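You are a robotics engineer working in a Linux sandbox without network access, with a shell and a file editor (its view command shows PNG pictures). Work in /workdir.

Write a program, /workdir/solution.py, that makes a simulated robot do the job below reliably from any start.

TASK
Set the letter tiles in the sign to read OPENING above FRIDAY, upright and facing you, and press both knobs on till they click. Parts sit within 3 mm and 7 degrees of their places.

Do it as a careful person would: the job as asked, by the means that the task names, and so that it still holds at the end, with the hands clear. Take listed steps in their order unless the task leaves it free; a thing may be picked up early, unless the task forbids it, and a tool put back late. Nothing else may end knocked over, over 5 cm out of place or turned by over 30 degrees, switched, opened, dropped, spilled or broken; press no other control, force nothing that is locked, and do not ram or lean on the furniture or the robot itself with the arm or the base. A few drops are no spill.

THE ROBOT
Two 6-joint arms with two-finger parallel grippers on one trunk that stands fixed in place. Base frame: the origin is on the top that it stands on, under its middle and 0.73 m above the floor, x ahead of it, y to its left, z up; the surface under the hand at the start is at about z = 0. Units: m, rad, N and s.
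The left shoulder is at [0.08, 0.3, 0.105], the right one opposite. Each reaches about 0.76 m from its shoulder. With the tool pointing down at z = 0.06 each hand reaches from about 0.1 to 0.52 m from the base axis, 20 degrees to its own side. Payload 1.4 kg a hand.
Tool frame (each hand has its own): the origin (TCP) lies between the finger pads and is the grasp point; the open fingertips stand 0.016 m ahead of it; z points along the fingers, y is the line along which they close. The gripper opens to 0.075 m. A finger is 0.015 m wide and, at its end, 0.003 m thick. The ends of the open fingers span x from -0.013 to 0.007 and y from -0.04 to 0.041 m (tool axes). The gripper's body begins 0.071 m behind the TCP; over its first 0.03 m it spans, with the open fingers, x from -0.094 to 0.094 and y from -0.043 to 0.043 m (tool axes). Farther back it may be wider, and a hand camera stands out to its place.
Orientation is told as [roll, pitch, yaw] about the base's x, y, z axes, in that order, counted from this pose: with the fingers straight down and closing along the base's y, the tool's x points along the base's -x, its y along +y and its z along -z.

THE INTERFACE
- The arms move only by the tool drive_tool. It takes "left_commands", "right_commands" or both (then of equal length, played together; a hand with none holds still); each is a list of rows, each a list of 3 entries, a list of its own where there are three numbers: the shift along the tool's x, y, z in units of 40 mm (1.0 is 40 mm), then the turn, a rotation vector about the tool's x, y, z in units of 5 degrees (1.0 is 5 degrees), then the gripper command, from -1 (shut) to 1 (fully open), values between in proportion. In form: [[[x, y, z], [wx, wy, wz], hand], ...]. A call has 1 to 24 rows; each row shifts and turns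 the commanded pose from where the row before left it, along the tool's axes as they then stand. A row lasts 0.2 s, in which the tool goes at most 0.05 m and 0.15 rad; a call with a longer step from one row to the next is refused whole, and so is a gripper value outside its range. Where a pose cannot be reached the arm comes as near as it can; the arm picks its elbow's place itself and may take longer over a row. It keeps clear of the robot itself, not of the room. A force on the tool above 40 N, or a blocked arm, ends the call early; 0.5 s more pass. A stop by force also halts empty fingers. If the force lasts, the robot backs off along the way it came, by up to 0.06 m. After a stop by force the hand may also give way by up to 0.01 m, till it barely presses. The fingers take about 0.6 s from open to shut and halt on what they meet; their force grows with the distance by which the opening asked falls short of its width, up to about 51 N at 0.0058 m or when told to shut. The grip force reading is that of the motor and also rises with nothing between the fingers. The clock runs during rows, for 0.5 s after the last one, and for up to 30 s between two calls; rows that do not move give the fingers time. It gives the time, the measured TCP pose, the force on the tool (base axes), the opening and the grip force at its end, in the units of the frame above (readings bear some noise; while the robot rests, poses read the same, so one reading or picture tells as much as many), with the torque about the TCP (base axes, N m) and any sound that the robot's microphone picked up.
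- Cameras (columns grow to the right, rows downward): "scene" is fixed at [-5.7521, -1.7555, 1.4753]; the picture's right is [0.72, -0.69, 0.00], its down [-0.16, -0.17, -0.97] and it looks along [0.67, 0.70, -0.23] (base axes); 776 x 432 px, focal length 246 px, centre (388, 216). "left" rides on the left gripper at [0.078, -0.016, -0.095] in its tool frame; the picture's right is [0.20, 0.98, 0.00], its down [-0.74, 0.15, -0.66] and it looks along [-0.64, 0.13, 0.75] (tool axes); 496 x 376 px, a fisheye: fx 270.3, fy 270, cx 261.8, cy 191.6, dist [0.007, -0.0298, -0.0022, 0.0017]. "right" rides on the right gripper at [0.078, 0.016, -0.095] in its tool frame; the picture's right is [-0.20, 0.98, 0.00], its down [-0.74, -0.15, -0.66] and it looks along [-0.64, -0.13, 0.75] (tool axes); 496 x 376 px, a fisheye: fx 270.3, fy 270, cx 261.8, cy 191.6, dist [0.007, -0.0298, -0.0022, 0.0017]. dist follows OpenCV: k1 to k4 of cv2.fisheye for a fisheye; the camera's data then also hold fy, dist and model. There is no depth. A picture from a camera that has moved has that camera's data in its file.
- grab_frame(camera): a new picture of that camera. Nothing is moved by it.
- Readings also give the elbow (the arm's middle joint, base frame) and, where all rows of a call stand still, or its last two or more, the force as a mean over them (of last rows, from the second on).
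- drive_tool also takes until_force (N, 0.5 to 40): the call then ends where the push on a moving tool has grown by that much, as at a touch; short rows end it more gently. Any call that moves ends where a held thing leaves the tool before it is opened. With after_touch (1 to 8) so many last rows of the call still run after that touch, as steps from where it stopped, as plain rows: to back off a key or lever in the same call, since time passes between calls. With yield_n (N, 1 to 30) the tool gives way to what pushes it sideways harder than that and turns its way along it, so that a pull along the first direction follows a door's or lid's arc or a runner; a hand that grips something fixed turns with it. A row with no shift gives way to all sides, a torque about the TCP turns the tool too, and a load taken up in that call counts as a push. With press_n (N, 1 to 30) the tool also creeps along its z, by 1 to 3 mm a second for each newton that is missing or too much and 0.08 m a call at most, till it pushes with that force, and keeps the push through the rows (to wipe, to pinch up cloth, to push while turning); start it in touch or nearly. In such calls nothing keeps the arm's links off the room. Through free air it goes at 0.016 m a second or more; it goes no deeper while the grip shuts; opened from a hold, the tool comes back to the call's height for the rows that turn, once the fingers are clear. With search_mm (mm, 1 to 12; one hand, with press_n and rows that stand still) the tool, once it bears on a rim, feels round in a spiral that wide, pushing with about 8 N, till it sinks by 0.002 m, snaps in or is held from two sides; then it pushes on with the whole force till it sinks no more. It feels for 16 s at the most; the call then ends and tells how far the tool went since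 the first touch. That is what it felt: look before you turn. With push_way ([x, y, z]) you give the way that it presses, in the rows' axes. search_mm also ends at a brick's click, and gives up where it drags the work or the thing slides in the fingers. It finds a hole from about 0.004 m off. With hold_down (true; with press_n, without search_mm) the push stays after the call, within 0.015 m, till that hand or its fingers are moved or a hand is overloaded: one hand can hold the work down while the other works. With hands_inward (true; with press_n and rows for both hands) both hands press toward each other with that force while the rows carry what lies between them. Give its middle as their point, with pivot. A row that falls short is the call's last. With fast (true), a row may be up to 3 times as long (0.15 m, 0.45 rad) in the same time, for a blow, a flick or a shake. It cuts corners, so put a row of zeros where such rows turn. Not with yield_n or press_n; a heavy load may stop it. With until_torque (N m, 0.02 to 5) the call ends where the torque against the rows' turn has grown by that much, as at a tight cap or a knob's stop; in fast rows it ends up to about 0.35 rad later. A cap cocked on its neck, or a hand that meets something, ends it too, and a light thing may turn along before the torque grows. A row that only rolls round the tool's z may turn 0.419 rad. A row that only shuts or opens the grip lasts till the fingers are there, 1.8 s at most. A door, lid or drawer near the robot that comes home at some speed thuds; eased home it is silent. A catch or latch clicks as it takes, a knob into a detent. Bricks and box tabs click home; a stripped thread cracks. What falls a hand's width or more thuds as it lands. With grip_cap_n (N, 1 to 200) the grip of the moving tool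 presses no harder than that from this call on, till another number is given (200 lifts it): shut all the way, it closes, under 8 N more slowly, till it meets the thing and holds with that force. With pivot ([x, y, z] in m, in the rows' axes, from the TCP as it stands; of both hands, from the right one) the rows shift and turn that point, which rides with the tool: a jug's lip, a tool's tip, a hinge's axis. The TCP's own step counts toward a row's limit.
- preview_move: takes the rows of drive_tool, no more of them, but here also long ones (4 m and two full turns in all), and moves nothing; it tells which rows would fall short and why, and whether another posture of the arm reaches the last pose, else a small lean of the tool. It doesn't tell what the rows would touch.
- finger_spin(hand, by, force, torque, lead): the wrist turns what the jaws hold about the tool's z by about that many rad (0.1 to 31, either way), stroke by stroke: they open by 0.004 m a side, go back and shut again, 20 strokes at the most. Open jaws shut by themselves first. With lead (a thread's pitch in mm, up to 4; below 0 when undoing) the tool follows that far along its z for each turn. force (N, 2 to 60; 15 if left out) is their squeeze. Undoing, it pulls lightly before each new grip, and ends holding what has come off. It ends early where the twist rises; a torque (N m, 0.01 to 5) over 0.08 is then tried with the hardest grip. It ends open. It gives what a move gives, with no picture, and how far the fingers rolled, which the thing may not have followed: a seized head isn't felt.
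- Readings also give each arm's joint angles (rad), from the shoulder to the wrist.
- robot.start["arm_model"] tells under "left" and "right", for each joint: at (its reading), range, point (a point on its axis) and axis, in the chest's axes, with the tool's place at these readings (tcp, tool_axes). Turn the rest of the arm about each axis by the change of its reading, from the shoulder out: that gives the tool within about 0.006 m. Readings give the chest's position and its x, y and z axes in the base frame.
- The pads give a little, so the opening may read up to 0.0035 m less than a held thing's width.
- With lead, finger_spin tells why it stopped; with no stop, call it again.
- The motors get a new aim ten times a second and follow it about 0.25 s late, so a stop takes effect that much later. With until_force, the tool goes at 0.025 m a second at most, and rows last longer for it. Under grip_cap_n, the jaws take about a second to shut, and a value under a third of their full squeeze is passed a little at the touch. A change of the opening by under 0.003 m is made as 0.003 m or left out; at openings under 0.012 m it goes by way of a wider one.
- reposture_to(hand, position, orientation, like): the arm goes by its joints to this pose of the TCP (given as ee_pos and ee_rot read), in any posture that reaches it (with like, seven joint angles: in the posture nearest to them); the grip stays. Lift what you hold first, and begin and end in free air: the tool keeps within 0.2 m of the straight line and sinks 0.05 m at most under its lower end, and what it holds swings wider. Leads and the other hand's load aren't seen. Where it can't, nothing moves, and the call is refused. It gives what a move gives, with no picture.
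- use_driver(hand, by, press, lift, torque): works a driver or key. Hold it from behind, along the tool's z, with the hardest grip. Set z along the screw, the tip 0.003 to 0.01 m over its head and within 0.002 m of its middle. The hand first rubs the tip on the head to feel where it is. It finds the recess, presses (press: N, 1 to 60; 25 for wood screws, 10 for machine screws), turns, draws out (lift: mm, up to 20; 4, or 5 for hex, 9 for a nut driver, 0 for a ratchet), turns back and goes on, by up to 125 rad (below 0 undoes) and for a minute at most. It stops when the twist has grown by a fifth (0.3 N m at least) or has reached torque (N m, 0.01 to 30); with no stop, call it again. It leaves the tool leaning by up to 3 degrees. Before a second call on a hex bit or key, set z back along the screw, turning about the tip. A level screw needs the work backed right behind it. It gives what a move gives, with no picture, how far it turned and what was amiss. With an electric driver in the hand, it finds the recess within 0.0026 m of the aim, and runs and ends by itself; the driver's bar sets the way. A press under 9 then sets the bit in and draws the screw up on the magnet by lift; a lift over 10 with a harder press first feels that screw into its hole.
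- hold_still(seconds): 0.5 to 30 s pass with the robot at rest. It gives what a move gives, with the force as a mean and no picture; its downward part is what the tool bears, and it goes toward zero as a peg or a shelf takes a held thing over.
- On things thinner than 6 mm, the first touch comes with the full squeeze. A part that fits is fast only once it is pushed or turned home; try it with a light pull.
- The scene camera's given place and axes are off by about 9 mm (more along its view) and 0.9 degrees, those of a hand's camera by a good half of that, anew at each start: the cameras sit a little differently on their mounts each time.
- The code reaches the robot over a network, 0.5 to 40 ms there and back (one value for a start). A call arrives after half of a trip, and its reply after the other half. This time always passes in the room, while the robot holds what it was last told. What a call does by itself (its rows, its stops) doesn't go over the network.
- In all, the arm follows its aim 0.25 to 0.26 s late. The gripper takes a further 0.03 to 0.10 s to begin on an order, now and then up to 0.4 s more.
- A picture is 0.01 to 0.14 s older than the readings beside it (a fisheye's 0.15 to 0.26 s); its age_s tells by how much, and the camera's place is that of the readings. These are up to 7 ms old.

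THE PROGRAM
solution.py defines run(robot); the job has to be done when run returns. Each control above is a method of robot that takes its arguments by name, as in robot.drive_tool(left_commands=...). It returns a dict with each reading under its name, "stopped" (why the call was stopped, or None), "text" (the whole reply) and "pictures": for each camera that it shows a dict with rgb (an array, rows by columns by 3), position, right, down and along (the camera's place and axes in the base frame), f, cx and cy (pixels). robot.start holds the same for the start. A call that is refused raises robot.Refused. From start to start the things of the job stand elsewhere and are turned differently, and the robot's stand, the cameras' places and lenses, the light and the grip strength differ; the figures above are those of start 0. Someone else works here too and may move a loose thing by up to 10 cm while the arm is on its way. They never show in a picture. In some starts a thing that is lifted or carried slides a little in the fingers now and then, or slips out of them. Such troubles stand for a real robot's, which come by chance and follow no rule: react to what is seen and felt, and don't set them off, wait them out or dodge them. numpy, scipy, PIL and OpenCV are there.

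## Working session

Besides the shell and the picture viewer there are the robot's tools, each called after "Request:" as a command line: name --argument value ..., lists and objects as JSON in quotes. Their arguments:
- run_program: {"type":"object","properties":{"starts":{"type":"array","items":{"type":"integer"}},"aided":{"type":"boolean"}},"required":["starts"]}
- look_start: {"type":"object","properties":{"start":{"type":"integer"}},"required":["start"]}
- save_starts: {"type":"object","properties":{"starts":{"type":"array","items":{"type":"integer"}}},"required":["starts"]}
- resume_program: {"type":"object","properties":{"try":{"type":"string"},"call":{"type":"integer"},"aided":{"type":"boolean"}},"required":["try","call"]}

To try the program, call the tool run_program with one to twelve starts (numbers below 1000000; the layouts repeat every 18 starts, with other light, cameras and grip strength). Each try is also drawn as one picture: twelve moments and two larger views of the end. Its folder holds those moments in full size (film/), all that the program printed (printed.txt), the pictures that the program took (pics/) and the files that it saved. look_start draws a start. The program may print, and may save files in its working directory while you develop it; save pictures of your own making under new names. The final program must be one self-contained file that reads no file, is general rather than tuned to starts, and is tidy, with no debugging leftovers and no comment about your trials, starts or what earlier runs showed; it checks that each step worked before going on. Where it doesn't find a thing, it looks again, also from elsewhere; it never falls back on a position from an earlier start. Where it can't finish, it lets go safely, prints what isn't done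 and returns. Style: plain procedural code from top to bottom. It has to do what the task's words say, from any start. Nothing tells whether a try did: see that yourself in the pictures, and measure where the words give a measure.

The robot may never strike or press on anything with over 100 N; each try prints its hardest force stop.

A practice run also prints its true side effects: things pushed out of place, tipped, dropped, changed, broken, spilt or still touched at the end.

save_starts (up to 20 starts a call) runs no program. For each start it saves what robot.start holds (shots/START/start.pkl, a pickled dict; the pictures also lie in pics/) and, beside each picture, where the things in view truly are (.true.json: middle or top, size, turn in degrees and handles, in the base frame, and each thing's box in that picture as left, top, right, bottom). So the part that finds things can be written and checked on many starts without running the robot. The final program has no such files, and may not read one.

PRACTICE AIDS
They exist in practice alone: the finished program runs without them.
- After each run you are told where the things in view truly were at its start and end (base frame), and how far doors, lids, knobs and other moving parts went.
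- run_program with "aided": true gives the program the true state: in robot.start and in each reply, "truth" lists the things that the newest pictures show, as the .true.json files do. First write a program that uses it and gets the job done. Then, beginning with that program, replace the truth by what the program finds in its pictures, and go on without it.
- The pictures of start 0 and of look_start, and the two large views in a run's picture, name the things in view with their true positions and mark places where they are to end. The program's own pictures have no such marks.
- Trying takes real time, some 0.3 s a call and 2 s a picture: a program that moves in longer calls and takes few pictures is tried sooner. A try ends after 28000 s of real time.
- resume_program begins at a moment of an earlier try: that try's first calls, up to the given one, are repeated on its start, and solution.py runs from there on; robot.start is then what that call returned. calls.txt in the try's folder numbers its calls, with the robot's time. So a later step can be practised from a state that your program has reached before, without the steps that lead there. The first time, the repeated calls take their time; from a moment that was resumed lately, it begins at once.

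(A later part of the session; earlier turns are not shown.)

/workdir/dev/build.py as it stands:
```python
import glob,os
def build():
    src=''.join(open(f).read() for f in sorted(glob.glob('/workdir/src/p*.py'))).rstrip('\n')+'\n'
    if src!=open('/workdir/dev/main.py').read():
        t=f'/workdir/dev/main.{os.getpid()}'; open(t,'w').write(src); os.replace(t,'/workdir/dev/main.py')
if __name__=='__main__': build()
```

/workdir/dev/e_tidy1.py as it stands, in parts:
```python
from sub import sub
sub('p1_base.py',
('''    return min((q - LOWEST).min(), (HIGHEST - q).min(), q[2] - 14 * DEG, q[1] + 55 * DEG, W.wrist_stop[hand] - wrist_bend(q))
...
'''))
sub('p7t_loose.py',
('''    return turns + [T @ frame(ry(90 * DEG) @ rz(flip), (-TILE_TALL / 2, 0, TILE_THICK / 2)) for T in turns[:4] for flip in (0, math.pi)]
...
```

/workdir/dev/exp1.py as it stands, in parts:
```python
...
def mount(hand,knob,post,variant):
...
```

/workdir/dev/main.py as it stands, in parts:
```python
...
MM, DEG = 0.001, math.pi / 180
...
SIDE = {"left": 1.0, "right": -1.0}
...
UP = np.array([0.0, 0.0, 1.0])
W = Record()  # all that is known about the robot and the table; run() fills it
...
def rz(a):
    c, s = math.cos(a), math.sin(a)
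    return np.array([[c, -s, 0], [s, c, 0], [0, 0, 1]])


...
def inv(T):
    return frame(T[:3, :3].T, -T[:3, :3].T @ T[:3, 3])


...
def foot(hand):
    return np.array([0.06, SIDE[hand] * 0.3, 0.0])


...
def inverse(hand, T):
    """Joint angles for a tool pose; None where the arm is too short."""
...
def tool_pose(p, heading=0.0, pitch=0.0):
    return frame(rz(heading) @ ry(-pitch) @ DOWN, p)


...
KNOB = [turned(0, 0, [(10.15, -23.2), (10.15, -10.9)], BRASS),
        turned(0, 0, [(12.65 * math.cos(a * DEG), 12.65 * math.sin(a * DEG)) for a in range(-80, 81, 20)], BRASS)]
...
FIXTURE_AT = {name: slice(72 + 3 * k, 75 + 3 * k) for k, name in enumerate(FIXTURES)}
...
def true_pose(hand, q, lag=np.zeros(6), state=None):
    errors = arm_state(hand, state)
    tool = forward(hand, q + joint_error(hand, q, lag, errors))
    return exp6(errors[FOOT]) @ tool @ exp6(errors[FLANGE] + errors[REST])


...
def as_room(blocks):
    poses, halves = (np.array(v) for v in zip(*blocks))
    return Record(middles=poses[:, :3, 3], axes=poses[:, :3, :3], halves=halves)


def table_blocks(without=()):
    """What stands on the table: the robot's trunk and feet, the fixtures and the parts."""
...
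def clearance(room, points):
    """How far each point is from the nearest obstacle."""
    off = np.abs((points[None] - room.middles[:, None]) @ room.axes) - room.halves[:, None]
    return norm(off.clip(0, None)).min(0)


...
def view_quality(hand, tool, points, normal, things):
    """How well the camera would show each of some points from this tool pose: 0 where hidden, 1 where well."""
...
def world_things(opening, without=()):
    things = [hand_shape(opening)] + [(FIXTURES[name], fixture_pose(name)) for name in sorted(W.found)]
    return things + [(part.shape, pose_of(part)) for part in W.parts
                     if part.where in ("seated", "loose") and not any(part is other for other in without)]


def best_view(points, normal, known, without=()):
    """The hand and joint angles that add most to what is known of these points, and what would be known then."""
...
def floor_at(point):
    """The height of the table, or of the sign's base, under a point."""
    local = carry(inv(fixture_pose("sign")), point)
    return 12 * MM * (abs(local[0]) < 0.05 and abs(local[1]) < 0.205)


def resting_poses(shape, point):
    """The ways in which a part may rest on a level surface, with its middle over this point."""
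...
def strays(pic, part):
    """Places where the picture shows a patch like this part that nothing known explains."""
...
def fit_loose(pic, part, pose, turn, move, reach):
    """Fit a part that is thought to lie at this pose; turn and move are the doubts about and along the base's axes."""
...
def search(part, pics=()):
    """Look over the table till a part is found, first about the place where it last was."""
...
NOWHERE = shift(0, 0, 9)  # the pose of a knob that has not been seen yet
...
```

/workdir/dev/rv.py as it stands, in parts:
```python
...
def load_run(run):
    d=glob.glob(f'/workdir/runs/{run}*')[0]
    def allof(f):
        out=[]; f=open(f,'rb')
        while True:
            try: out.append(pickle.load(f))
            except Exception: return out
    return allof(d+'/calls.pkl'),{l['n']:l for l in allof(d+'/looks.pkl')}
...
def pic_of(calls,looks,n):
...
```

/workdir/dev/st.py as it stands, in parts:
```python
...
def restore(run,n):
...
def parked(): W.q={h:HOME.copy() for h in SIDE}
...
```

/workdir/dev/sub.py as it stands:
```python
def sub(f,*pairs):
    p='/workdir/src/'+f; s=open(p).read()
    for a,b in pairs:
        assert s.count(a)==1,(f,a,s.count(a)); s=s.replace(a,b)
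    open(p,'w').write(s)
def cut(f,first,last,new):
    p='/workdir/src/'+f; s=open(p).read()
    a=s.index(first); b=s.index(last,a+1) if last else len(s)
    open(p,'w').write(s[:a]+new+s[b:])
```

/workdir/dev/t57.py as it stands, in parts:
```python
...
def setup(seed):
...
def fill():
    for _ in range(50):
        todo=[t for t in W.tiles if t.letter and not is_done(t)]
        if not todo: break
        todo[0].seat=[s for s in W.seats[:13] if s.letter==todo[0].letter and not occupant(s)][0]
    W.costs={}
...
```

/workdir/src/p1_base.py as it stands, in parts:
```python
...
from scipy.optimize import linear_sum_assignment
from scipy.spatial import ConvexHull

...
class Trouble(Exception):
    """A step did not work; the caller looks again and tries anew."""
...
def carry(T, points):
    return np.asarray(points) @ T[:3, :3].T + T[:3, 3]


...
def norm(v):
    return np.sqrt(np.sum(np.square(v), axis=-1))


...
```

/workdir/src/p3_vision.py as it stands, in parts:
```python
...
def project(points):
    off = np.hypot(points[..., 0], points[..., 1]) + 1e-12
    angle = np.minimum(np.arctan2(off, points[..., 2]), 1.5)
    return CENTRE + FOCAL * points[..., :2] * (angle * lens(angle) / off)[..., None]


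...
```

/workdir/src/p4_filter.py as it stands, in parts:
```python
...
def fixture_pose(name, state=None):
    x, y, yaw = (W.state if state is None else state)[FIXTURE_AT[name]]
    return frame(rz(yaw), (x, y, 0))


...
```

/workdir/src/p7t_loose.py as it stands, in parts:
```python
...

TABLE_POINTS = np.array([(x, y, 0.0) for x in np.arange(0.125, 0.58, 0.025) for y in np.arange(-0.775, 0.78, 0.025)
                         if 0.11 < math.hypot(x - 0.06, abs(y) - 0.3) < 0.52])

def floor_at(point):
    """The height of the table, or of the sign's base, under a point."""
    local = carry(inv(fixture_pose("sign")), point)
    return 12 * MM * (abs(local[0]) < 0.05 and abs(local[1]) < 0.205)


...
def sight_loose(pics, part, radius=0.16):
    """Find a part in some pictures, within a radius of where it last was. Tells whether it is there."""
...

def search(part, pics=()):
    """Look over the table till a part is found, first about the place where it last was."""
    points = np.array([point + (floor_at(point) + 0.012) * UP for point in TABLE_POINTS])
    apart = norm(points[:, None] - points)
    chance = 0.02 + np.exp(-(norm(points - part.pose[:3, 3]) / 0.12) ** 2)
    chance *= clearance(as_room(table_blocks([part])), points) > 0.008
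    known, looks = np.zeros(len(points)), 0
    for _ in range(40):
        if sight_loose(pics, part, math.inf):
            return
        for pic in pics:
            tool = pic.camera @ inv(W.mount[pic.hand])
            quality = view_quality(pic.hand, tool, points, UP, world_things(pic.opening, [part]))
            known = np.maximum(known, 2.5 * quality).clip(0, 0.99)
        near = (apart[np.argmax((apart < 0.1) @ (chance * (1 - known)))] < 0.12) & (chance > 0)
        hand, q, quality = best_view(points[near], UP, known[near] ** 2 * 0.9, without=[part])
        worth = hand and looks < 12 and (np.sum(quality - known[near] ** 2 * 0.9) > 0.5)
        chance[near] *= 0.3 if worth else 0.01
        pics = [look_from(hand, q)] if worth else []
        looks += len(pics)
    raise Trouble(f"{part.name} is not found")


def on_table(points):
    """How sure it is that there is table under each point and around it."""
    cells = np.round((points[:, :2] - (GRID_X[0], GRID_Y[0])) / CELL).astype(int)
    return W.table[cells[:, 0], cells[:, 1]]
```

View /tmp/v175.png

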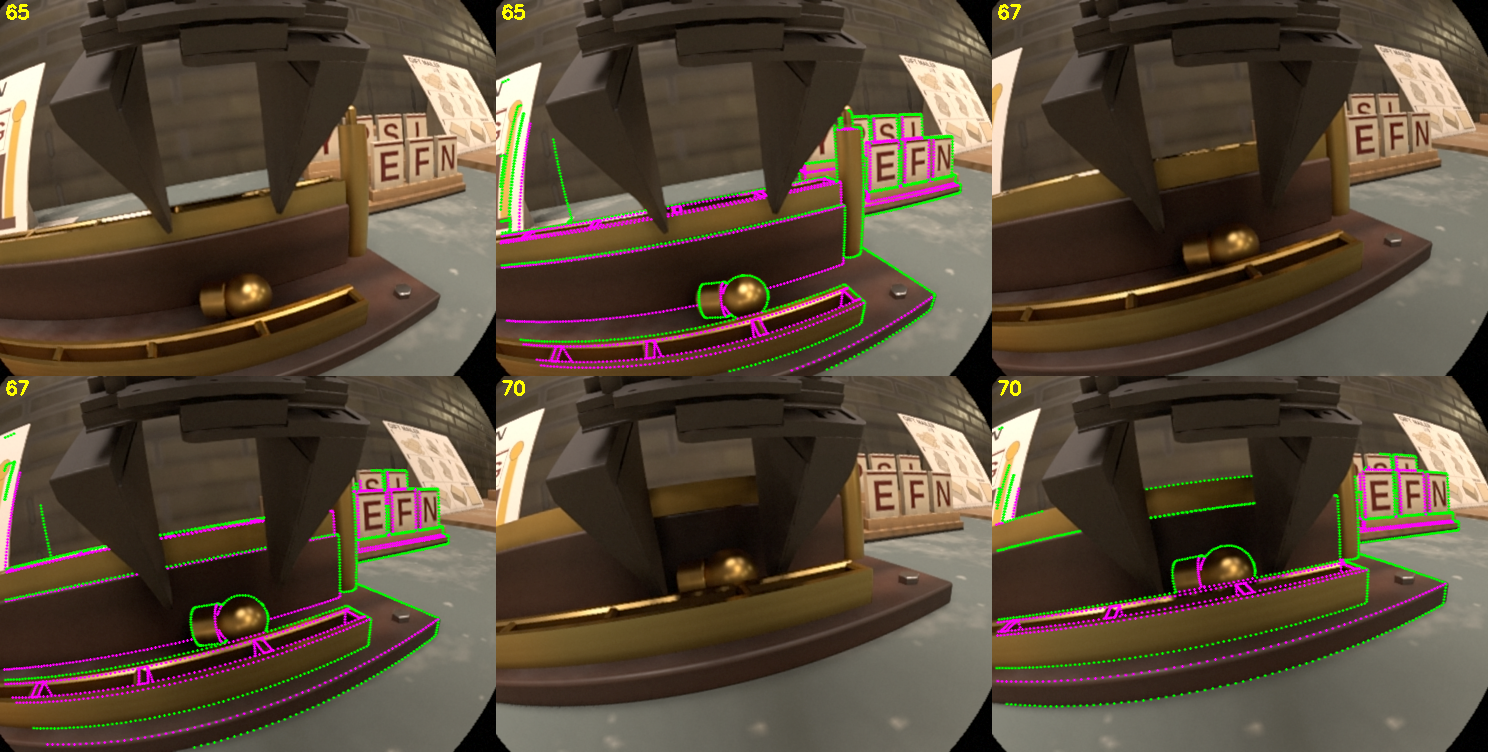

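View /workdir/runs/023_start171/film.png

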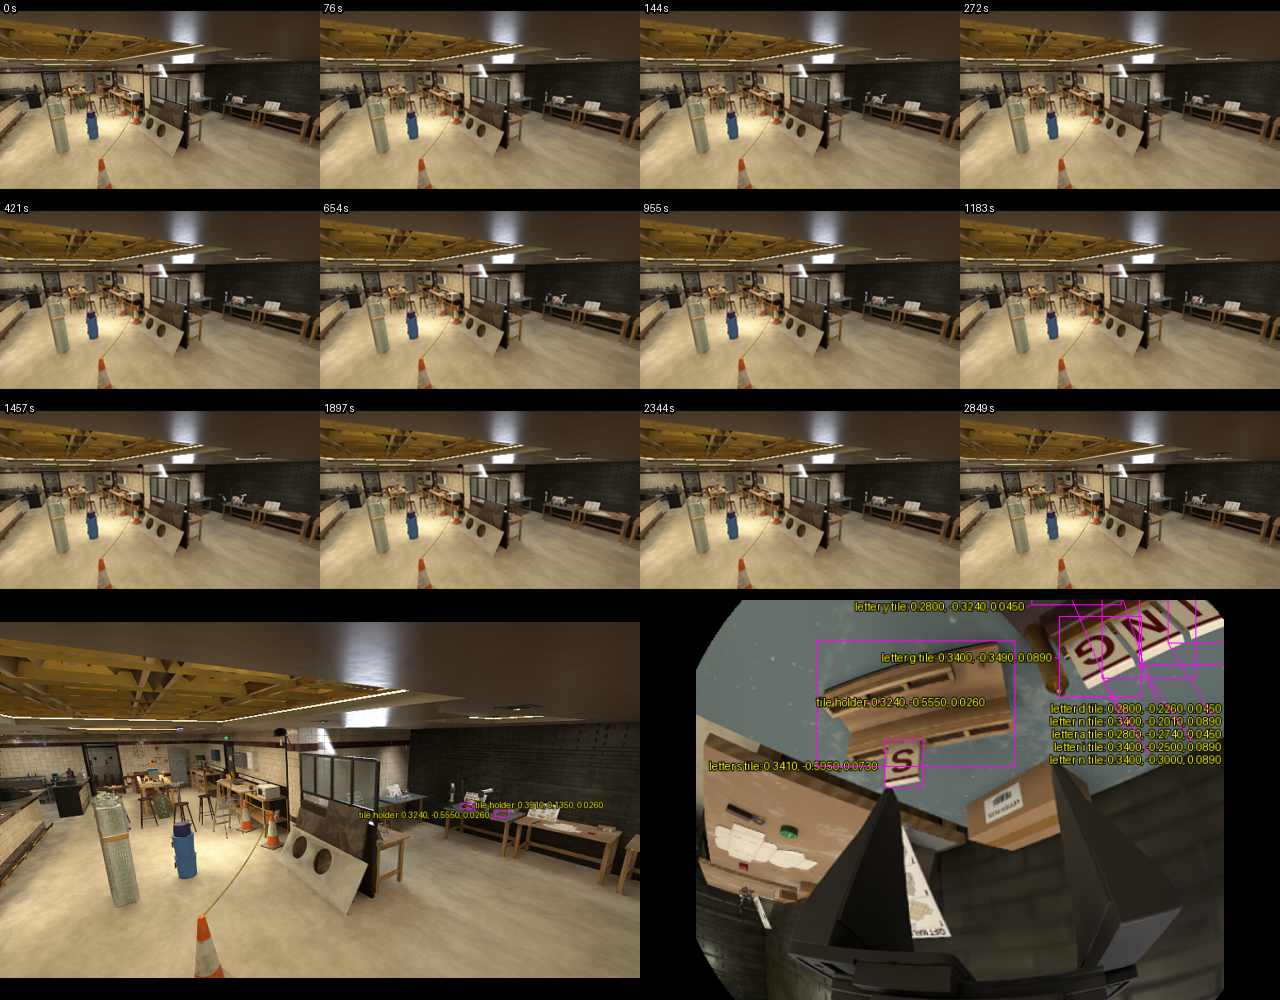

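```bash
cd /workdir/dev; cat > t58.py <<'EOF'
from st import *
calls,looks=load_run('023_start171')
K=np.array([0.377,-0.319,0.012])
for n in sorted(looks):
    if n>76 and not 400<n<440: continue
    pic=pic_of(calls,looks,n)
    tool=pic.camera@inv(W.mount[pic.hand])
    q=view_quality(pic.hand,tool,K[None]+np.array([[0,0,0],[0,0,0.01]]),UP,world_things(pic.opening))
    print(n,pic.hand,(pic.camera[:3,3]/MM).round(),q.round(2),project(carry(inv(pic.camera),K)).round())
calls,looks,pic=restore('023_start171',42); parked()
print(fixture_pose('sign')[:3,3],[ (k,fixture_pose(k)[:3,3]) for k in W.found])
points = np.array([point + (floor_at(point) + 0.012) * UP for point in TABLE_POINTS])
c=clearance(as_room(table_blocks([W.knobs[1]])), points)
near=norm(points-K)<0.05
print(np.c_[points[near],c[near]]/MM)
hand,q,qual=best_view(points[near],UP,np.zeros(near.sum()))
print(hand,q/DEG,qual)
EOF
python3 t58.py
```

```text
39 left [213. 221. 176.] [0. 0.] [459. 255.]
42 right [ 172. -503.  173.] [0. 0.] [-20. 350.]
44 right [ 343. -477.  225.] [0. 0.] [147. 531.]
46 right [ 352. -133.  208.] [0. 0.] [417. 491.]
48 right [ 160. -407.  205.] [0. 0.] [335.  69.]
51 left [165. 410. 205.] [0. 0.] [354. -66.]
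54 right [ 338. -465.  224.] [0. 0.] [142. 529.]
56 right [ 341. -468.  225.] [0. 0.] [144. 530.]
59 left [254. 506. 206.] [0. 0.] [ 33. 480.]
62 left [394. 404. 205.] [0. 0.] [350. -63.]
65 right [ 488. -248.  210.] [0. 0.] [330. 156.]
69 left [244. 185. 209.] [0. 0.] [22. 45.]
72 left [447. 478. 205.] [0. 0.] [-17. 439.]
75 right [ 247. -680.  205.] [0. 0.] [479. 373.]
402 left [285. -12. 177.] [0. 0.] [201. 174.]
406 right [ 151. -196.  188.] [0. 0.] [317. 272.]
409 left [266. 391. 263.] [0. 0.] [288. -57.]
412 left [317. 573. 206.] [0. 0.] [-66. 367.]
415 right [ 212. -360.  176.] [0. 0.] [ 23. 421.]
417 right [ 489. -247.  208.] [0. 0.] [329. 156.]
420 right [245. -49. 207.] [0. 0.] [ 89. 480.]
423 right [ 232. -230.  207.] [0. 0.] [ 46. 162.]
426 right [ 356. -166.  177.] [0. 0.] [444. 472.]
428 right [ 352. -509.  175.] [0. 0.] [ 29. 477.]
431 left [ 94. 752. 177.] [0. 0.] [539. 120.]
433 left [148. 138. 205.] [0. 0.] [529. 372.]
436 right [ 270. -598.  176.] [0. 0.] [149. 531.]
439 left [457. 300. 205.] [0. 0.] [297. -66.]
[ 0.32  -0.203  0.   ] [('sign', array([ 0.32 , -0.203,  0.   ])), ('drawing', array([0.593, 0.08 , 0.   ])), ('right', array([ 0.33 , -0.559,  0.   ])), ('left', array([0.36 , 0.136, 0.   ])), ('carton', array([ 0.657, -0.607,  0.   ]))]
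[[ 350.    -350.      24.       0.   ]
 [ 350.    -325.      24.       0.   ]
 [ 350.    -300.      24.       0.   ]
 [ 375.    -350.      12.       6.65 ]
 [ 375.    -325.      12.       6.483]
 [ 375.    -300.      12.       6.317]
 [ 375.    -275.      12.       6.15 ]
 [ 400.    -350.      12.      31.649]
 [ 400.    -325.      12.      31.483]
 [ 400.    -300.      12.      31.316]
 [ 400.    -275.      12.      31.15 ]
 [ 425.    -325.      12.      56.482]]
right [-16.023   9.806  98.518  75.704  84.773  75.896] [0. 0. 0. 1. 1. 1. 1. 1. 1. 1. 1. 1.]
```

```bash
cd /workdir/dev; cat t56.py; cat t57.py; cat > t59.py <<'EOF'
from st import *
import main
calls,looks=load_run('023_start175')
for n,prev in ((65,63),(67,65),(70,67)):
    pic=pic_of(calls,looks,n); part=[p for p in W.parts if p.name=='the second knob'][0]
    print(n,'before',part.pose[:3,3]/MM,part.pose[:3,2].round(2), 'sign',fixture_pose('sign')[:3,3]/MM)
    gs=[(pose,'new') for point in strays(pic,part) if norm(point-part.pose[:3,3])<0.16 for pose in resting_poses(KNOB,point)]
    for pose,k,cov in [(p,k,((2,2,25),(7,7,4))) for p,k in gs]+[(part.pose,'old',((2,2,25),(7,7,4))),(part.pose,'tight',((2,2,8),(3,3,2)))]:
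        s=fit_loose(pic,part,pose,*cov,8)
        print('  ',k,round(s.merit,2),round(s.good,2),round(s.support,2),round(s.strain,1),s.count,(s.pose[:3,3]/MM).round(1),s.pose[:3,2].round(2))
EOF
python3 t59.py; sed -n 68,84p ../runs/023_start175/log.txt | cut -c1-200
```

```text
import sys,pickle,time
import main as M
from main import *
np.set_printoptions(precision=2,suppress=True,linewidth=200)
LAY=pickle.load(open('/tmp/lay.pkl','rb'))
def layout(seed):
    r=np.random.default_rng(seed)
    reset_filter(); make_seats(); W.costs={}; W.misses=[]; W.wrist_stop={h:math.inf for h in SIDE}; W.found=set(); W.parts=[]
    W.mount=LAY[0]['mount']; W.q={h:HOME.copy() for h in SIDE}
    W.state[:72]=LAY[int(r.integers(17))]['state'][:72]
    for h in SIDE:
        W.state[ARM_AT[h]+21:ARM_AT[h]+24]*=0.3; W.state[ARM_AT[h]+30:ARM_AT[h]+36]=0
    sx=0.21 if r.random()<0.15 else 0.31; sy=r.choice([-0.2,-0.15,-0.1,0,0.1,0.15,0.2])
    place_fixture('sign',(sx,sy,0),0.01)
    place_fixture('carton',(sx+0.34,sy-0.4,0.1),0.01)
    place_fixture('drawing',(sx+r.uniform(0.19,0.34),sy+r.uniform(0.25,0.36),r.uniform(-10,17)*DEG),0.01)
    for h in SIDE:
        for k in range(2000):
            W.found.discard(h); room=as_room(table_blocks())
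            place_fixture(h,(sx+r.uniform(-0.1,0.15),sy+SIDE[h]*r.uniform(0.24,0.4),r.uniform(-37,37)*DEG),0.01)
            pts=carry(fixture_pose(h),np.array([(x,y,0.01) for x in np.linspace(-.055,.055,5) for y in np.linspace(-.11,.11,9)]))
            rad=[min(norm((seat_pose(s)[:3,3]-foot(g))[:2]) for g in SIDE) for s in W.seats if s.fixture==h]
            if clearance(room,pts).min()>0.025 and max(rad)<0.53 and min(rad)>0.165: break
        else: return False
    W.tiles=[Record(name=l,shape=TILE,where='seated',seat=seat,pose=np.eye(4),slant=0.0,wedged=False,letter=None if l=='S' else l) for seat,l in zip(W.seats[13:],'DNAIRGOYPSIEFN')]
    W.parts=list(W.tiles); return True
def desc(): return ' | '.join(n[:2]+' %.2f %.2f %3.0f'%tuple(W.state[FIXTURE_AT[n]]*(1,1,1/DEG)) for n in list(FIXTURES)[:4])
if __name__=='__main__':
  for seed in range(int(sys.argv[1]),int(sys.argv[2])):
    if not layout(seed): continue
    hops=0; worst=0; t=time.time()
    for _ in range(50):
        tile,seat=next_hop()
        if not tile: break
        worst=max(worst,best_hop(tile.seat,seat)[0]); tile.seat=seat; hops+=1
    left=[(t_.name,t_.seat.name) for t_ in W.tiles if t_.letter and not is_done(t_)]
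    print(seed,desc(),'hops',hops,'worst %.1f'%worst,left,[s.name for s in W.seats[:13] if not occupant(s)],flush=True)
from t56 import *
import cv2
def setup(seed):
    if not layout(seed): return None
    r=np.random.default_rng(seed+1000)
    W.table=np.ones((len(GRID_X),len(GRID_Y)))
    sx,sy,_=W.state[FIXTURE_AT['sign']]
    room=as_room(table_blocks())
    for k in range(500):
        p=np.array([sx+r.uniform(-0.12,0.17),sy+r.uniform(-0.55,0.55),0])
        pose=shift(p[0],p[1],floor_at(p))@frame(rz(r.uniform(0,6.28)))@frame(ry(84*DEG),(0.004,0,BALL_RADIUS))
        c=clearance(room,carry(pose,KNOB_BALLS[:,:3])).min()
        rad=min(norm((p-foot(h))[:2]) for h in SIDE)
        if 0.0122<c<0.06 and 0.14<rad<0.5: break
    knob=Record(name='k',shape=KNOB,where='loose',pose=pose,failed=[],clicked=False); W.parts.append(knob); W.knobs=[knob]
    return knob,c,rad
def fill():
    for _ in range(50):
        todo=[t for t in W.tiles if t.letter and not is_done(t)]
        if not todo: break
        todo[0].seat=[s for s in W.seats[:13] if s.letter==todo[0].letter and not occupant(s)][0]
    W.costs={}
def near(p):
    return min((clearance(as_room(fixture_blocks(n)),p[None])[0],n) for n in W.found)[1]
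if __name__=='__main__':
  for seed in range(int(sys.argv[1]),int(sys.argv[2])):
    got=setup(seed)
    if not got: continue
    knob,c,rad=got; t=time.time()
    early=gap_to_sign(knob.pose[:3,3])<0.045
    e=best_shift(knob,0.06)[0] if early else None
    if early and e<math.inf: res='early %.1f'%e
    else:
        fill(); m=best_mounting(knob,knob.pose)[0]; s=best_shift(knob)[0] if m>1 else math.inf
        res=('EARLYFAIL ' if early else '')+'late %.1f'%min(m,s)
    print(seed,desc(),'knob',knob.pose[:3,3],'axis',knob.pose[:2,2],'clear %.0f'%(c/MM),near(knob.pose[:3,3]),'rad %.2f'%rad,res,'t %.0f'%(time.time()-t),flush=True)
65 before [ 306.468 -299.978   23.395] [-0.36 -0.93  0.1 ] sign [ 306.409 -198.47     0.   ]
   new 0.54 0.69 0.16 1.4 58 [ 308.2 -300.5   23.5] [ 0.99 -0.07  0.11]
   new 0.64 0.38 0.12 0.7 82 [ 308.9 -285.2   24.7] [0.64 0.76 0.11]
   new 0.71 0.57 0.15 1.8 99 [ 303.5 -285.5   28.6] [-0.14  0.99  0.1 ]
   new 0.7 0.58 0.15 3.5 98 [ 302.4 -285.6   29. ] [-0.22  0.97  0.1 ]
   new 0.53 0.57 0.16 1.1 51 [ 304.  -299.3   26.5] [-0.99 -0.14  0.11]
   new 0.76 0.88 0.21 1.8 91 [ 301.5 -298.4   28.2] [-0.42 -0.9   0.11]
   new 0.77 0.83 0.2 1.7 87 [ 303.1 -299.    27.3] [-0.36 -0.93  0.1 ]
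   new 0.68 0.61 0.16 0.8 70 [ 307.7 -300.3   23.9] [ 0.53 -0.84  0.11]
   new 0.5 0.62 0.23 4.1 63 [ 298.7 -297.7   30.2] [-0. -0.  1.]
   old 0.77 0.85 0.21 1.4 92 [ 302.7 -298.7   27.5] [-0.39 -0.92  0.11]
   tight 0.76 0.74 0.17 0.4 89 [ 307.4 -300.1   24.2] [-0.32 -0.94  0.11]
67 before [ 301.522 -298.408   28.211] [-0.42 -0.9   0.11] sign [ 306.401 -198.482    0.   ]
   new 0.52 0.65 0.12 1.7 52 [ 309.1 -301.    23.1] [ 0.99 -0.13  0.1 ]
   new 0.63 0.17 0.08 0.2 82 [ 313.3 -289.    25.4] [0.73 0.68 0.1 ]
   new 0.74 0.56 0.12 0.5 64 [ 305.9 -285.3   25.4] [0.02 0.99 0.11]
   new 0.7 0.53 0.1 0.4 64 [ 303.3 -289.2   23.2] [-0.56  0.82  0.11]
   new 0.55 0.53 0.13 0.9 55 [ 303.  -298.8   25.8] [-0.98 -0.16  0.11]
   new 0.73 0.62 0.15 1.3 81 [ 300.3 -297.5   27.3] [-0.58 -0.81  0.1 ]
   new 0.74 0.67 0.15 0.3 64 [ 307.7 -300.5   23.5] [-0.1  -0.99  0.1 ]
   new 0.66 0.54 0.05 0.5 67 [ 309.5 -299.8   23.9] [ 0.61 -0.79  0.1 ]
   new 0.3 0.05 0.05 0.0 82 [ 308.2 -294.5   36.1] [-0. -0.  1.]
   old 0.75 0.66 0.17 0.1 68 [ 301.1 -297.8   27.2] [-0.35 -0.93  0.11]
   tight 0.74 0.61 0.14 0.2 71 [ 301.4 -297.9   27.4] [-0.42 -0.9   0.11]
70 before [ 301.081 -297.83    27.241] [-0.35 -0.93  0.11] sign [ 306.396 -198.495    0.   ]
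   new 0.53 0.35 0.08 0.7 63 [ 320.8 -295.4   26.9] [0.97 0.2  0.1 ]
   new 0.61 0.19 0.06 0.3 64 [ 319.6 -289.1   25.7] [0.8  0.59 0.1 ]
   new 0.66 0.36 0.08 0.4 61 [ 316.2 -285.5   25.6] [-0.1   0.99  0.1 ]
   new 0.67 0.27 0.05 0.2 45 [ 312.  -290.2   22.8] [-0.69  0.72  0.11]
   new 0.59 0.46 0.12 0.6 41 [ 309.9 -298.    23.7] [-0.99 -0.09  0.1 ]
   new 0.73 0.62 0.1 0.3 50 [ 311.2 -299.2   23.3] [-0.7 -0.7  0.1]
   new 0.73 0.54 0.07 0.4 68 [ 314.  -299.8   22.9] [ 0.   -0.99  0.11]
   new 0.71 0.47 0.12 0.7 64 [ 317.7 -296.9   22.8] [ 0.47 -0.88  0.1 ]
   new 0.26 0.06 0.05 0.1 67 [ 315.7 -295.4   36. ] [ 0. -0.  1.]
   old 0.69 0.69 0.19 0.9 59 [ 299.4 -297.2   23.9] [-0.18 -0.98  0.11]
   tight 0.77 0.68 0.15 0.9 68 [ 301.6 -297.6   25.4] [-0.37 -0.92  0.11]
  63 PRINT the second knob: to a better place with the right hand
  63 (1.2, 36, 0, 14) [196.0 -475.0 12.5]
  64    move [-0.02 0.36 -0.05 -0.24 0.04 0.02] [0.5 -0.6 0.8 -1.2 0.7 0.8] [27.4 -22.7 51.5 -51.1 4.9 51.0]
  65   look sign 0.90 right 0.89
  65 loose the second knob 10 0.76 0.21 0.88 91 1.83 [301.5 -298.4 28.2] [-0.42 -0.90 0.11]
  66    move [-0.02 -0.37 0.09 -0.13 0.22 -0.14] [0.5 0.4 0.9 -1.2 0.9 0.7] [-0.0 0.5 2.0 -2.5 -0.0 -0.0]
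  67   look sign 0.81 right 0.91
  67 loose the second knob 10 0.75 0.17 0.66 68 0.10 [301.1 -297.8 27.2] [-0.35 -0.93 0.11]
  68    move [0.27 -0.33 -0.17 0.40 0.27 0.17] [-0.25 0.33 0.70 -0.72 -0.42 -0.32] [-0.0 0.8 1.8 -2.6 -0.0 -0.0]
  69    move [-0.34 -0.17 0.37 -0.71 -0.22 0.01] [0.3 0.5 1.3 -1.8 0.4 0.8] [0.3 0.4 1.2 -1.7 0.3 0.2]
  69   down 1.00 -0.69 [-2.8 -2.2 8.0]
  69 touched 2.24
  70   look sign 0.98 right 0.84
  70 loose the second knob 10 0.73 0.10 0.62 50 0.34 [311.2 -299.2 23.3] [-0.70 -0.70 0.10]
  70 PRINT the second knob lies otherwise than thought; trying anew
  71    move [-0.42 0.01 0.00 0.26 -0.09 -0.43] [0.2 -0.8 -1.1 1.1 0.3 0.4] [0.0 -0.4 -3.3 3.6 0.0 0.0]
  71 PRINT tile O: from left 2.3 to sign 1.1 with the right hand
```

```bash
cd /workdir/dev; cat > t60.py <<'EOF'
"""Simulated search: how many looks till a knob at each place is seen."""
from t57 import *
import main
def survey_pics():
    pics=[]
    for (radius,height,pitch),swings,op in (((0.17,0.185,9),(70,42,14,-14,-42,-70),0.015),((0.26,0.215,16),(-66,-33,0,33,66),0.075)):
        for s in np.array(swings)*DEG:
            for h in SIDE:
                q=inverse(h,tool_pose(foot(h)+rz(s)@(radius,0,height),s,pitch*DEG))
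                pics.append(Record(hand=h,camera=true_pose(h,q)@W.mount[h],opening=op))
    return pics
def trial(seed,filled):
    got=setup(seed)
    if not got: return
    knob=got[0]; knob.where='lost'; knob.pose=NOWHERE
    if filled: fill()
    r=np.random.default_rng(seed); sx,sy,_=W.state[FIXTURE_AT['sign']]
    room=as_room(table_blocks())
    P=np.array([(sx+r.uniform(-0.12,0.17),sy+r.uniform(-0.55,0.55),0) for _ in range(1500)])
    P[:,2]=[floor_at(p)+0.0125 for p in P]
    rad=np.min([norm((P-foot(h))[:,:2]) for h in SIDE],0)
    P=P[(clearance(room,P)>0.012)&(rad>0.14)&(rad<0.5)]
    first=np.full(len(P),99); count=[0]
    def sight(pics,part,radius):
        for pic in pics:
            tool=pic.camera@inv(W.mount[pic.hand]); th=world_things(pic.opening)
            q=np.minimum(view_quality(pic.hand,tool,P,UP,th),view_quality(pic.hand,tool,P-0.004*UP,UP,th))
            first[(q>0.3)&(first==99)]=count[0]
        return False
    def look_from(hand,q):
        count[0]+=1
        return Record(hand=hand,camera=true_pose(hand,q)@W.mount[hand],opening=0.075)
    main.sight_loose,main.look_from=sight,look_from
    t=time.time()
    try: search(knob,[] if filled else survey_pics())
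    except Trouble: pass
    print(seed,'filled' if filled else 'empty ','looks',count[0],'missed % after 0,3,6,12,all:',[round(100*(first>k).mean(),1) for k in (0,3,6,12,98)],'t %.0f'%(time.time()-t),(P[first==99][:4,:2]-(sx,sy)).round(2).tolist(),flush=True)
for seed in range(int(sys.argv[1]),int(sys.argv[2])):
    for f in (0,1): trial(seed,f)
EOF
(python3 t60.py 0 4 > /tmp/a.txt & python3 t60.py 4 8 > /tmp/b.txt; wait); cat /tmp/a.txt /tmp/b.txt | sed 's/np.float64//g'
```

```text
0 empty  looks 12 missed % after 0,3,6,12,all: [(7.5), (1.4), (0.8), (0.7), (0.7)] t 9 [[0.0, 0.36], [0.0, 0.38], [0.01, 0.3], [0.01, 0.38]]
0 filled looks 12 missed % after 0,3,6,12,all: [(100.0), (45.6), (20.5), (2.6), (2.6)] t 8 [[0.08, -0.12], [0.06, -0.16], [0.08, -0.14], [0.08, -0.16]]
1 empty  looks 12 missed % after 0,3,6,12,all: [(5.0), (1.1), (1.1), (1.1), (1.1)] t 9 [[0.08, 0.32], [0.07, 0.38], [0.08, 0.37], [0.08, 0.4]]
1 filled looks 12 missed % after 0,3,6,12,all: [(100.0), (51.9), (11.0), (2.7), (2.7)] t 9 [[0.08, 0.32], [0.06, 0.21], [0.07, 0.38], [0.06, 0.13]]
2 empty  looks 12 missed % after 0,3,6,12,all: [(6.6), (1.1), (0.3), (0.3), (0.3)] t 9 [[0.06, -0.1], [0.06, 0.11], [0.06, -0.1]]
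2 filled looks 12 missed % after 0,3,6,12,all: [(100.0), (69.7), (17.7), (1.0), (1.0)] t 9 [[0.07, -0.1], [0.06, -0.08], [0.07, -0.09], [0.06, -0.53]]
3 empty  looks 12 missed % after 0,3,6,12,all: [(7.8), (2.4), (1.0), (0.3), (0.3)] t 9 [[0.15, 0.38], [0.15, -0.28], [0.15, 0.38]]
3 filled looks 12 missed % after 0,3,6,12,all: [(100.0), (55.5), (8.3), (1.8), (1.8)] t 9 [[0.0, 0.1], [0.06, 0.25], [0.06, 0.11], [0.07, 0.11]]
4 empty  looks 12 missed % after 0,3,6,12,all: [(4.2), (0.0), (0.0), (0.0), (0.0)] t 10 []
4 filled looks 12 missed % after 0,3,6,12,all: [(100.0), (62.6), (21.8), (2.4), (2.4)] t 9 [[0.12, 0.19], [0.1, 0.18], [-0.01, 0.04], [0.11, 0.17]]
5 empty  looks 12 missed % after 0,3,6,12,all: [(4.8), (0.7), (0.2), (0.0), (0.0)] t 8 []
5 filled looks 12 missed % after 0,3,6,12,all: [(100.0), (61.0), (9.1), (3.6), (3.6)] t 8 [[0.06, 0.49], [0.06, 0.48], [0.11, 0.49], [0.1, 0.5]]
6 empty  looks 12 missed % after 0,3,6,12,all: [(9.4), (1.1), (1.1), (1.1), (1.1)] t 9 [[0.12, -0.45], [0.12, -0.45], [0.12, -0.44], [0.11, -0.46]]
6 filled looks 12 missed % after 0,3,6,12,all: [(100.0), (61.2), (12.3), (1.9), (1.9)] t 9 [[0.11, -0.17], [0.1, -0.17], [0.0, -0.09], [-0.01, -0.11]]
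7 empty  looks 12 missed % after 0,3,6,12,all: [(7.8), (0.9), (0.0), (0.0), (0.0)] t 10 []
7 filled looks 12 missed % after 0,3,6,12,all: [(100.0), (65.1), (17.7), (1.2), (1.2)] t 8 [[0.07, 0.15], [0.09, 0.38], [0.07, 0.11], [0.07, -0.19]]
```

```bash
cd /workdir/dev; cat > e2.py <<'EOF'
from sub import *
cut('p7t_loose.py','def search(part','def on_table','''def search(part, pics=()):
    """Look over the table till a part is found: first about the place where it last was, then where none has looked."""
    points = np.array([point + (floor_at(point) + 0.01) * UP for point in reachable(0.01)])
    points = points[clearance(as_room(table_blocks([part])), points) > 0.009]
    chance = 0.02 + np.exp(-(norm(points - part.pose[:3, 3]) / 0.12) ** 2)
    around = cKDTree(points).query_ball_point(points[::3], 0.05)
    for _ in range(24):
        if sight_loose(pics, part, math.inf):
            return
        for pic in pics:
            tool = pic.camera @ inv(W.mount[pic.hand])
            quality = view_quality(pic.hand, tool, points, UP, world_things(pic.opening, [part]))
            chance *= 1 - (2.5 * quality).clip(0, 0.95)
        likeliest = max(around, key=lambda patch: chance[patch].sum())
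        near = norm(points - points[likeliest].mean(0)) < 0.1
        hand, q, _ = best_view(points[near], UP, 1 - chance[near] / chance[near].max(), [part])
        chance[likeliest] *= 0.3
        pics = [look_from(hand, q)] if hand else []
    raise Trouble(f"{part.name} is not found")


''')
cut('p7t_loose.py','TABLE_POINTS = ','def floor_at','''def reachable(spacing):
    """Points on the table that a hand can get at."""
    return np.array([(x, y, 0.0) for x in np.arange(0.125, 0.58, spacing) for y in np.arange(-0.775, 0.78, spacing)
                     if 0.11 < math.hypot(x - 0.06, abs(y) - 0.3) < 0.52])


TABLE_POINTS = reachable(0.025)


''')
sub('p1_base.py',('import ConvexHull','import ConvexHull, cKDTree'))
EOF
python3 e2.py; python3 build.py
(python3 t60.py 0 4 > /tmp/a.txt & python3 t60.py 4 8 > /tmp/b.txt; wait); cat /tmp/a.txt /tmp/b.txt | sed 's/np.float64//g'
```

```text
0 empty  looks 12 missed % after 0,3,6,12,all: [(7.5), (4.1), (0.0), (0.0), (0.0)] t 3 []
0 filled looks 16 missed % after 0,3,6,12,all: [(100.0), (57.6), (22.4), (0.7), (0.4)] t 4 [[0.05, -0.45], [0.06, -0.44], [0.05, -0.44]]
1 empty  looks 10 missed % after 0,3,6,12,all: [(5.0), (1.0), (0.8), (0.0), (0.0)] t 2 []
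1 filled looks 15 missed % after 0,3,6,12,all: [(100.0), (53.2), (13.6), (3.0), (0.3)] t 3 [[0.07, 0.11], [0.06, 0.1], [0.07, 0.1]]
2 empty  looks 24 missed % after 0,3,6,12,all: [(6.6), (0.0), (0.0), (0.0), (0.0)] t 4 []
2 filled looks 24 missed % after 0,3,6,12,all: [(100.0), (56.2), (26.9), (3.7), (0.0)] t 5 []
3 empty  looks 24 missed % after 0,3,6,12,all: [(7.8), (1.1), (0.0), (0.0), (0.0)] t 4 []
3 filled looks 24 missed % after 0,3,6,12,all: [(100.0), (46.9), (26.3), (3.1), (0.0)] t 4 []
4 empty  looks 24 missed % after 0,3,6,12,all: [(4.2), (0.1), (0.0), (0.0), (0.0)] t 4 []
4 filled looks 24 missed % after 0,3,6,12,all: [(100.0), (64.2), (10.3), (0.6), (0.0)] t 5 []
5 empty  looks 20 missed % after 0,3,6,12,all: [(4.8), (3.3), (0.6), (0.2), (0.0)] t 3 []
5 filled looks 20 missed % after 0,3,6,12,all: [(100.0), (49.7), (25.6), (5.7), (0.1)] t 3 [[-0.03, 0.44]]
6 empty  looks 12 missed % after 0,3,6,12,all: [(9.4), (2.5), (0.2), (0.0), (0.0)] t 3 []
6 filled looks 18 missed % after 0,3,6,12,all: [(100.0), (62.3), (36.2), (3.3), (0.0)] t 4 []
7 empty  looks 24 missed % after 0,3,6,12,all: [(7.8), (3.2), (0.0), (0.0), (0.0)] t 4 []
7 filled looks 24 missed % after 0,3,6,12,all: [(100.0), (57.4), (6.1), (0.3), (0.0)] t 5 []
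```

```bash
cd /workdir/dev; cat > e3.py <<'EOF'
from sub import *
sub('p7t_loose.py',('chance[likeliest] *= 0.3\n','chance[likeliest] *= 0.3 if hand else 0.01\n'),('for _ in range(24):','for _ in range(30):'))
EOF
python3 e3.py; python3 build.py
(python3 t60.py 0 10 > /tmp/a.txt & python3 t60.py 10 20 > /tmp/b.txt; wait); cat /tmp/a.txt /tmp/b.txt | sed 's/np.float64//g;s/missed % after 0,3,6,12,all//'
```

```text
0 empty  looks 21 : [(7.5), (6.7), (0.0), (0.0), (0.0)] t 3 []
0 filled looks 25 : [(100.0), (57.6), (22.4), (4.1), (0.0)] t 4 []
1 empty  looks 20 : [(5.0), (1.1), (1.1), (0.0), (0.0)] t 3 []
1 filled looks 22 : [(100.0), (53.2), (13.6), (3.0), (0.0)] t 4 []
2 empty  looks 30 : [(6.6), (0.0), (0.0), (0.0), (0.0)] t 4 []
2 filled looks 30 : [(100.0), (56.2), (26.9), (3.7), (0.0)] t 6 []
3 empty  looks 30 : [(7.8), (1.1), (0.0), (0.0), (0.0)] t 4 []
3 filled looks 30 : [(100.0), (46.9), (26.3), (3.1), (0.0)] t 5 []
4 empty  looks 30 : [(4.2), (0.1), (0.0), (0.0), (0.0)] t 4 []
4 filled looks 30 : [(100.0), (64.2), (10.3), (0.6), (0.0)] t 6 []
5 empty  looks 28 : [(4.8), (3.3), (0.6), (0.2), (0.0)] t 4 []
5 filled looks 28 : [(100.0), (49.7), (25.6), (5.7), (0.0)] t 5 []
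6 empty  looks 23 : [(9.4), (3.8), (0.2), (0.0), (0.0)] t 4 []
6 filled looks 26 : [(100.0), (62.3), (36.2), (3.3), (0.0)] t 6 []
7 empty  looks 30 : [(7.8), (3.2), (0.0), (0.0), (0.0)] t 7 []
7 filled looks 30 : [(100.0), (57.4), (6.1), (0.3), (0.0)] t 7 []
8 empty  looks 23 : [(5.8), (4.9), (0.7), (0.0), (0.0)] t 5 []
8 filled looks 26 : [(100.0), (47.9), (11.5), (2.0), (0.2)] t 6 [[0.15, 0.21], [0.15, 0.2]]
9 empty  looks 30 : [(12.7), (4.1), (0.1), (0.0), (0.0)] t 6 []
9 filled looks 30 : [(100.0), (71.0), (21.2), (0.0), (0.0)] t 8 []
10 empty  looks 30 : [(11.7), (1.0), (0.0), (0.0), (0.0)] t 4 []
10 filled looks 30 : [(100.0), (72.6), (43.7), (4.2), (0.0)] t 6 []
11 empty  looks 27 : [(5.4), (2.1), (0.0), (0.0), (0.0)] t 4 []
11 filled looks 30 : [(100.0), (49.1), (16.5), (0.8), (0.2)] t 5 [[0.06, 0.06], [0.06, -0.01]]
12 empty  looks 24 : [(4.9), (0.1), (0.0), (0.0), (0.0)] t 4 []
12 filled looks 26 : [(100.0), (49.5), (15.6), (0.9), (0.0)] t 5 []
13 empty  looks 30 : [(4.8), (0.3), (0.0), (0.0), (0.0)] t 5 []
13 filled looks 30 : [(100.0), (72.4), (41.3), (0.3), (0.0)] t 5 []
14 empty  looks 30 : [(11.4), (4.2), (0.0), (0.0), (0.0)] t 5 []
14 filled looks 30 : [(100.0), (67.5), (12.4), (0.3), (0.0)] t 6 []
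15 empty  looks 19 : [(5.8), (1.2), (0.0), (0.0), (0.0)] t 4 []
15 filled looks 24 : [(100.0), (54.3), (21.0), (2.4), (0.0)] t 5 []
16 empty  looks 22 : [(8.2), (6.6), (2.1), (0.9), (0.0)] t 4 []
16 filled looks 25 : [(100.0), (54.3), (38.9), (5.4), (0.0)] t 6 []
17 empty  looks 28 : [(11.5), (3.1), (0.0), (0.0), (0.0)] t 5 []
17 filled looks 29 : [(100.0), (64.3), (12.4), (1.9), (0.0)] t 6 []
18 empty  looks 21 : [(6.6), (0.9), (0.2), (0.0), (0.0)] t 5 []
18 filled looks 24 : [(100.0), (54.1), (17.5), (1.9), (0.0)] t 6 []
19 empty  looks 24 : [(13.9), (4.5), (0.8), (0.0), (0.0)] t 4 []
19 filled looks 27 : [(100.0), (52.9), (26.3), (2.8), (0.0)] t 7 []
```

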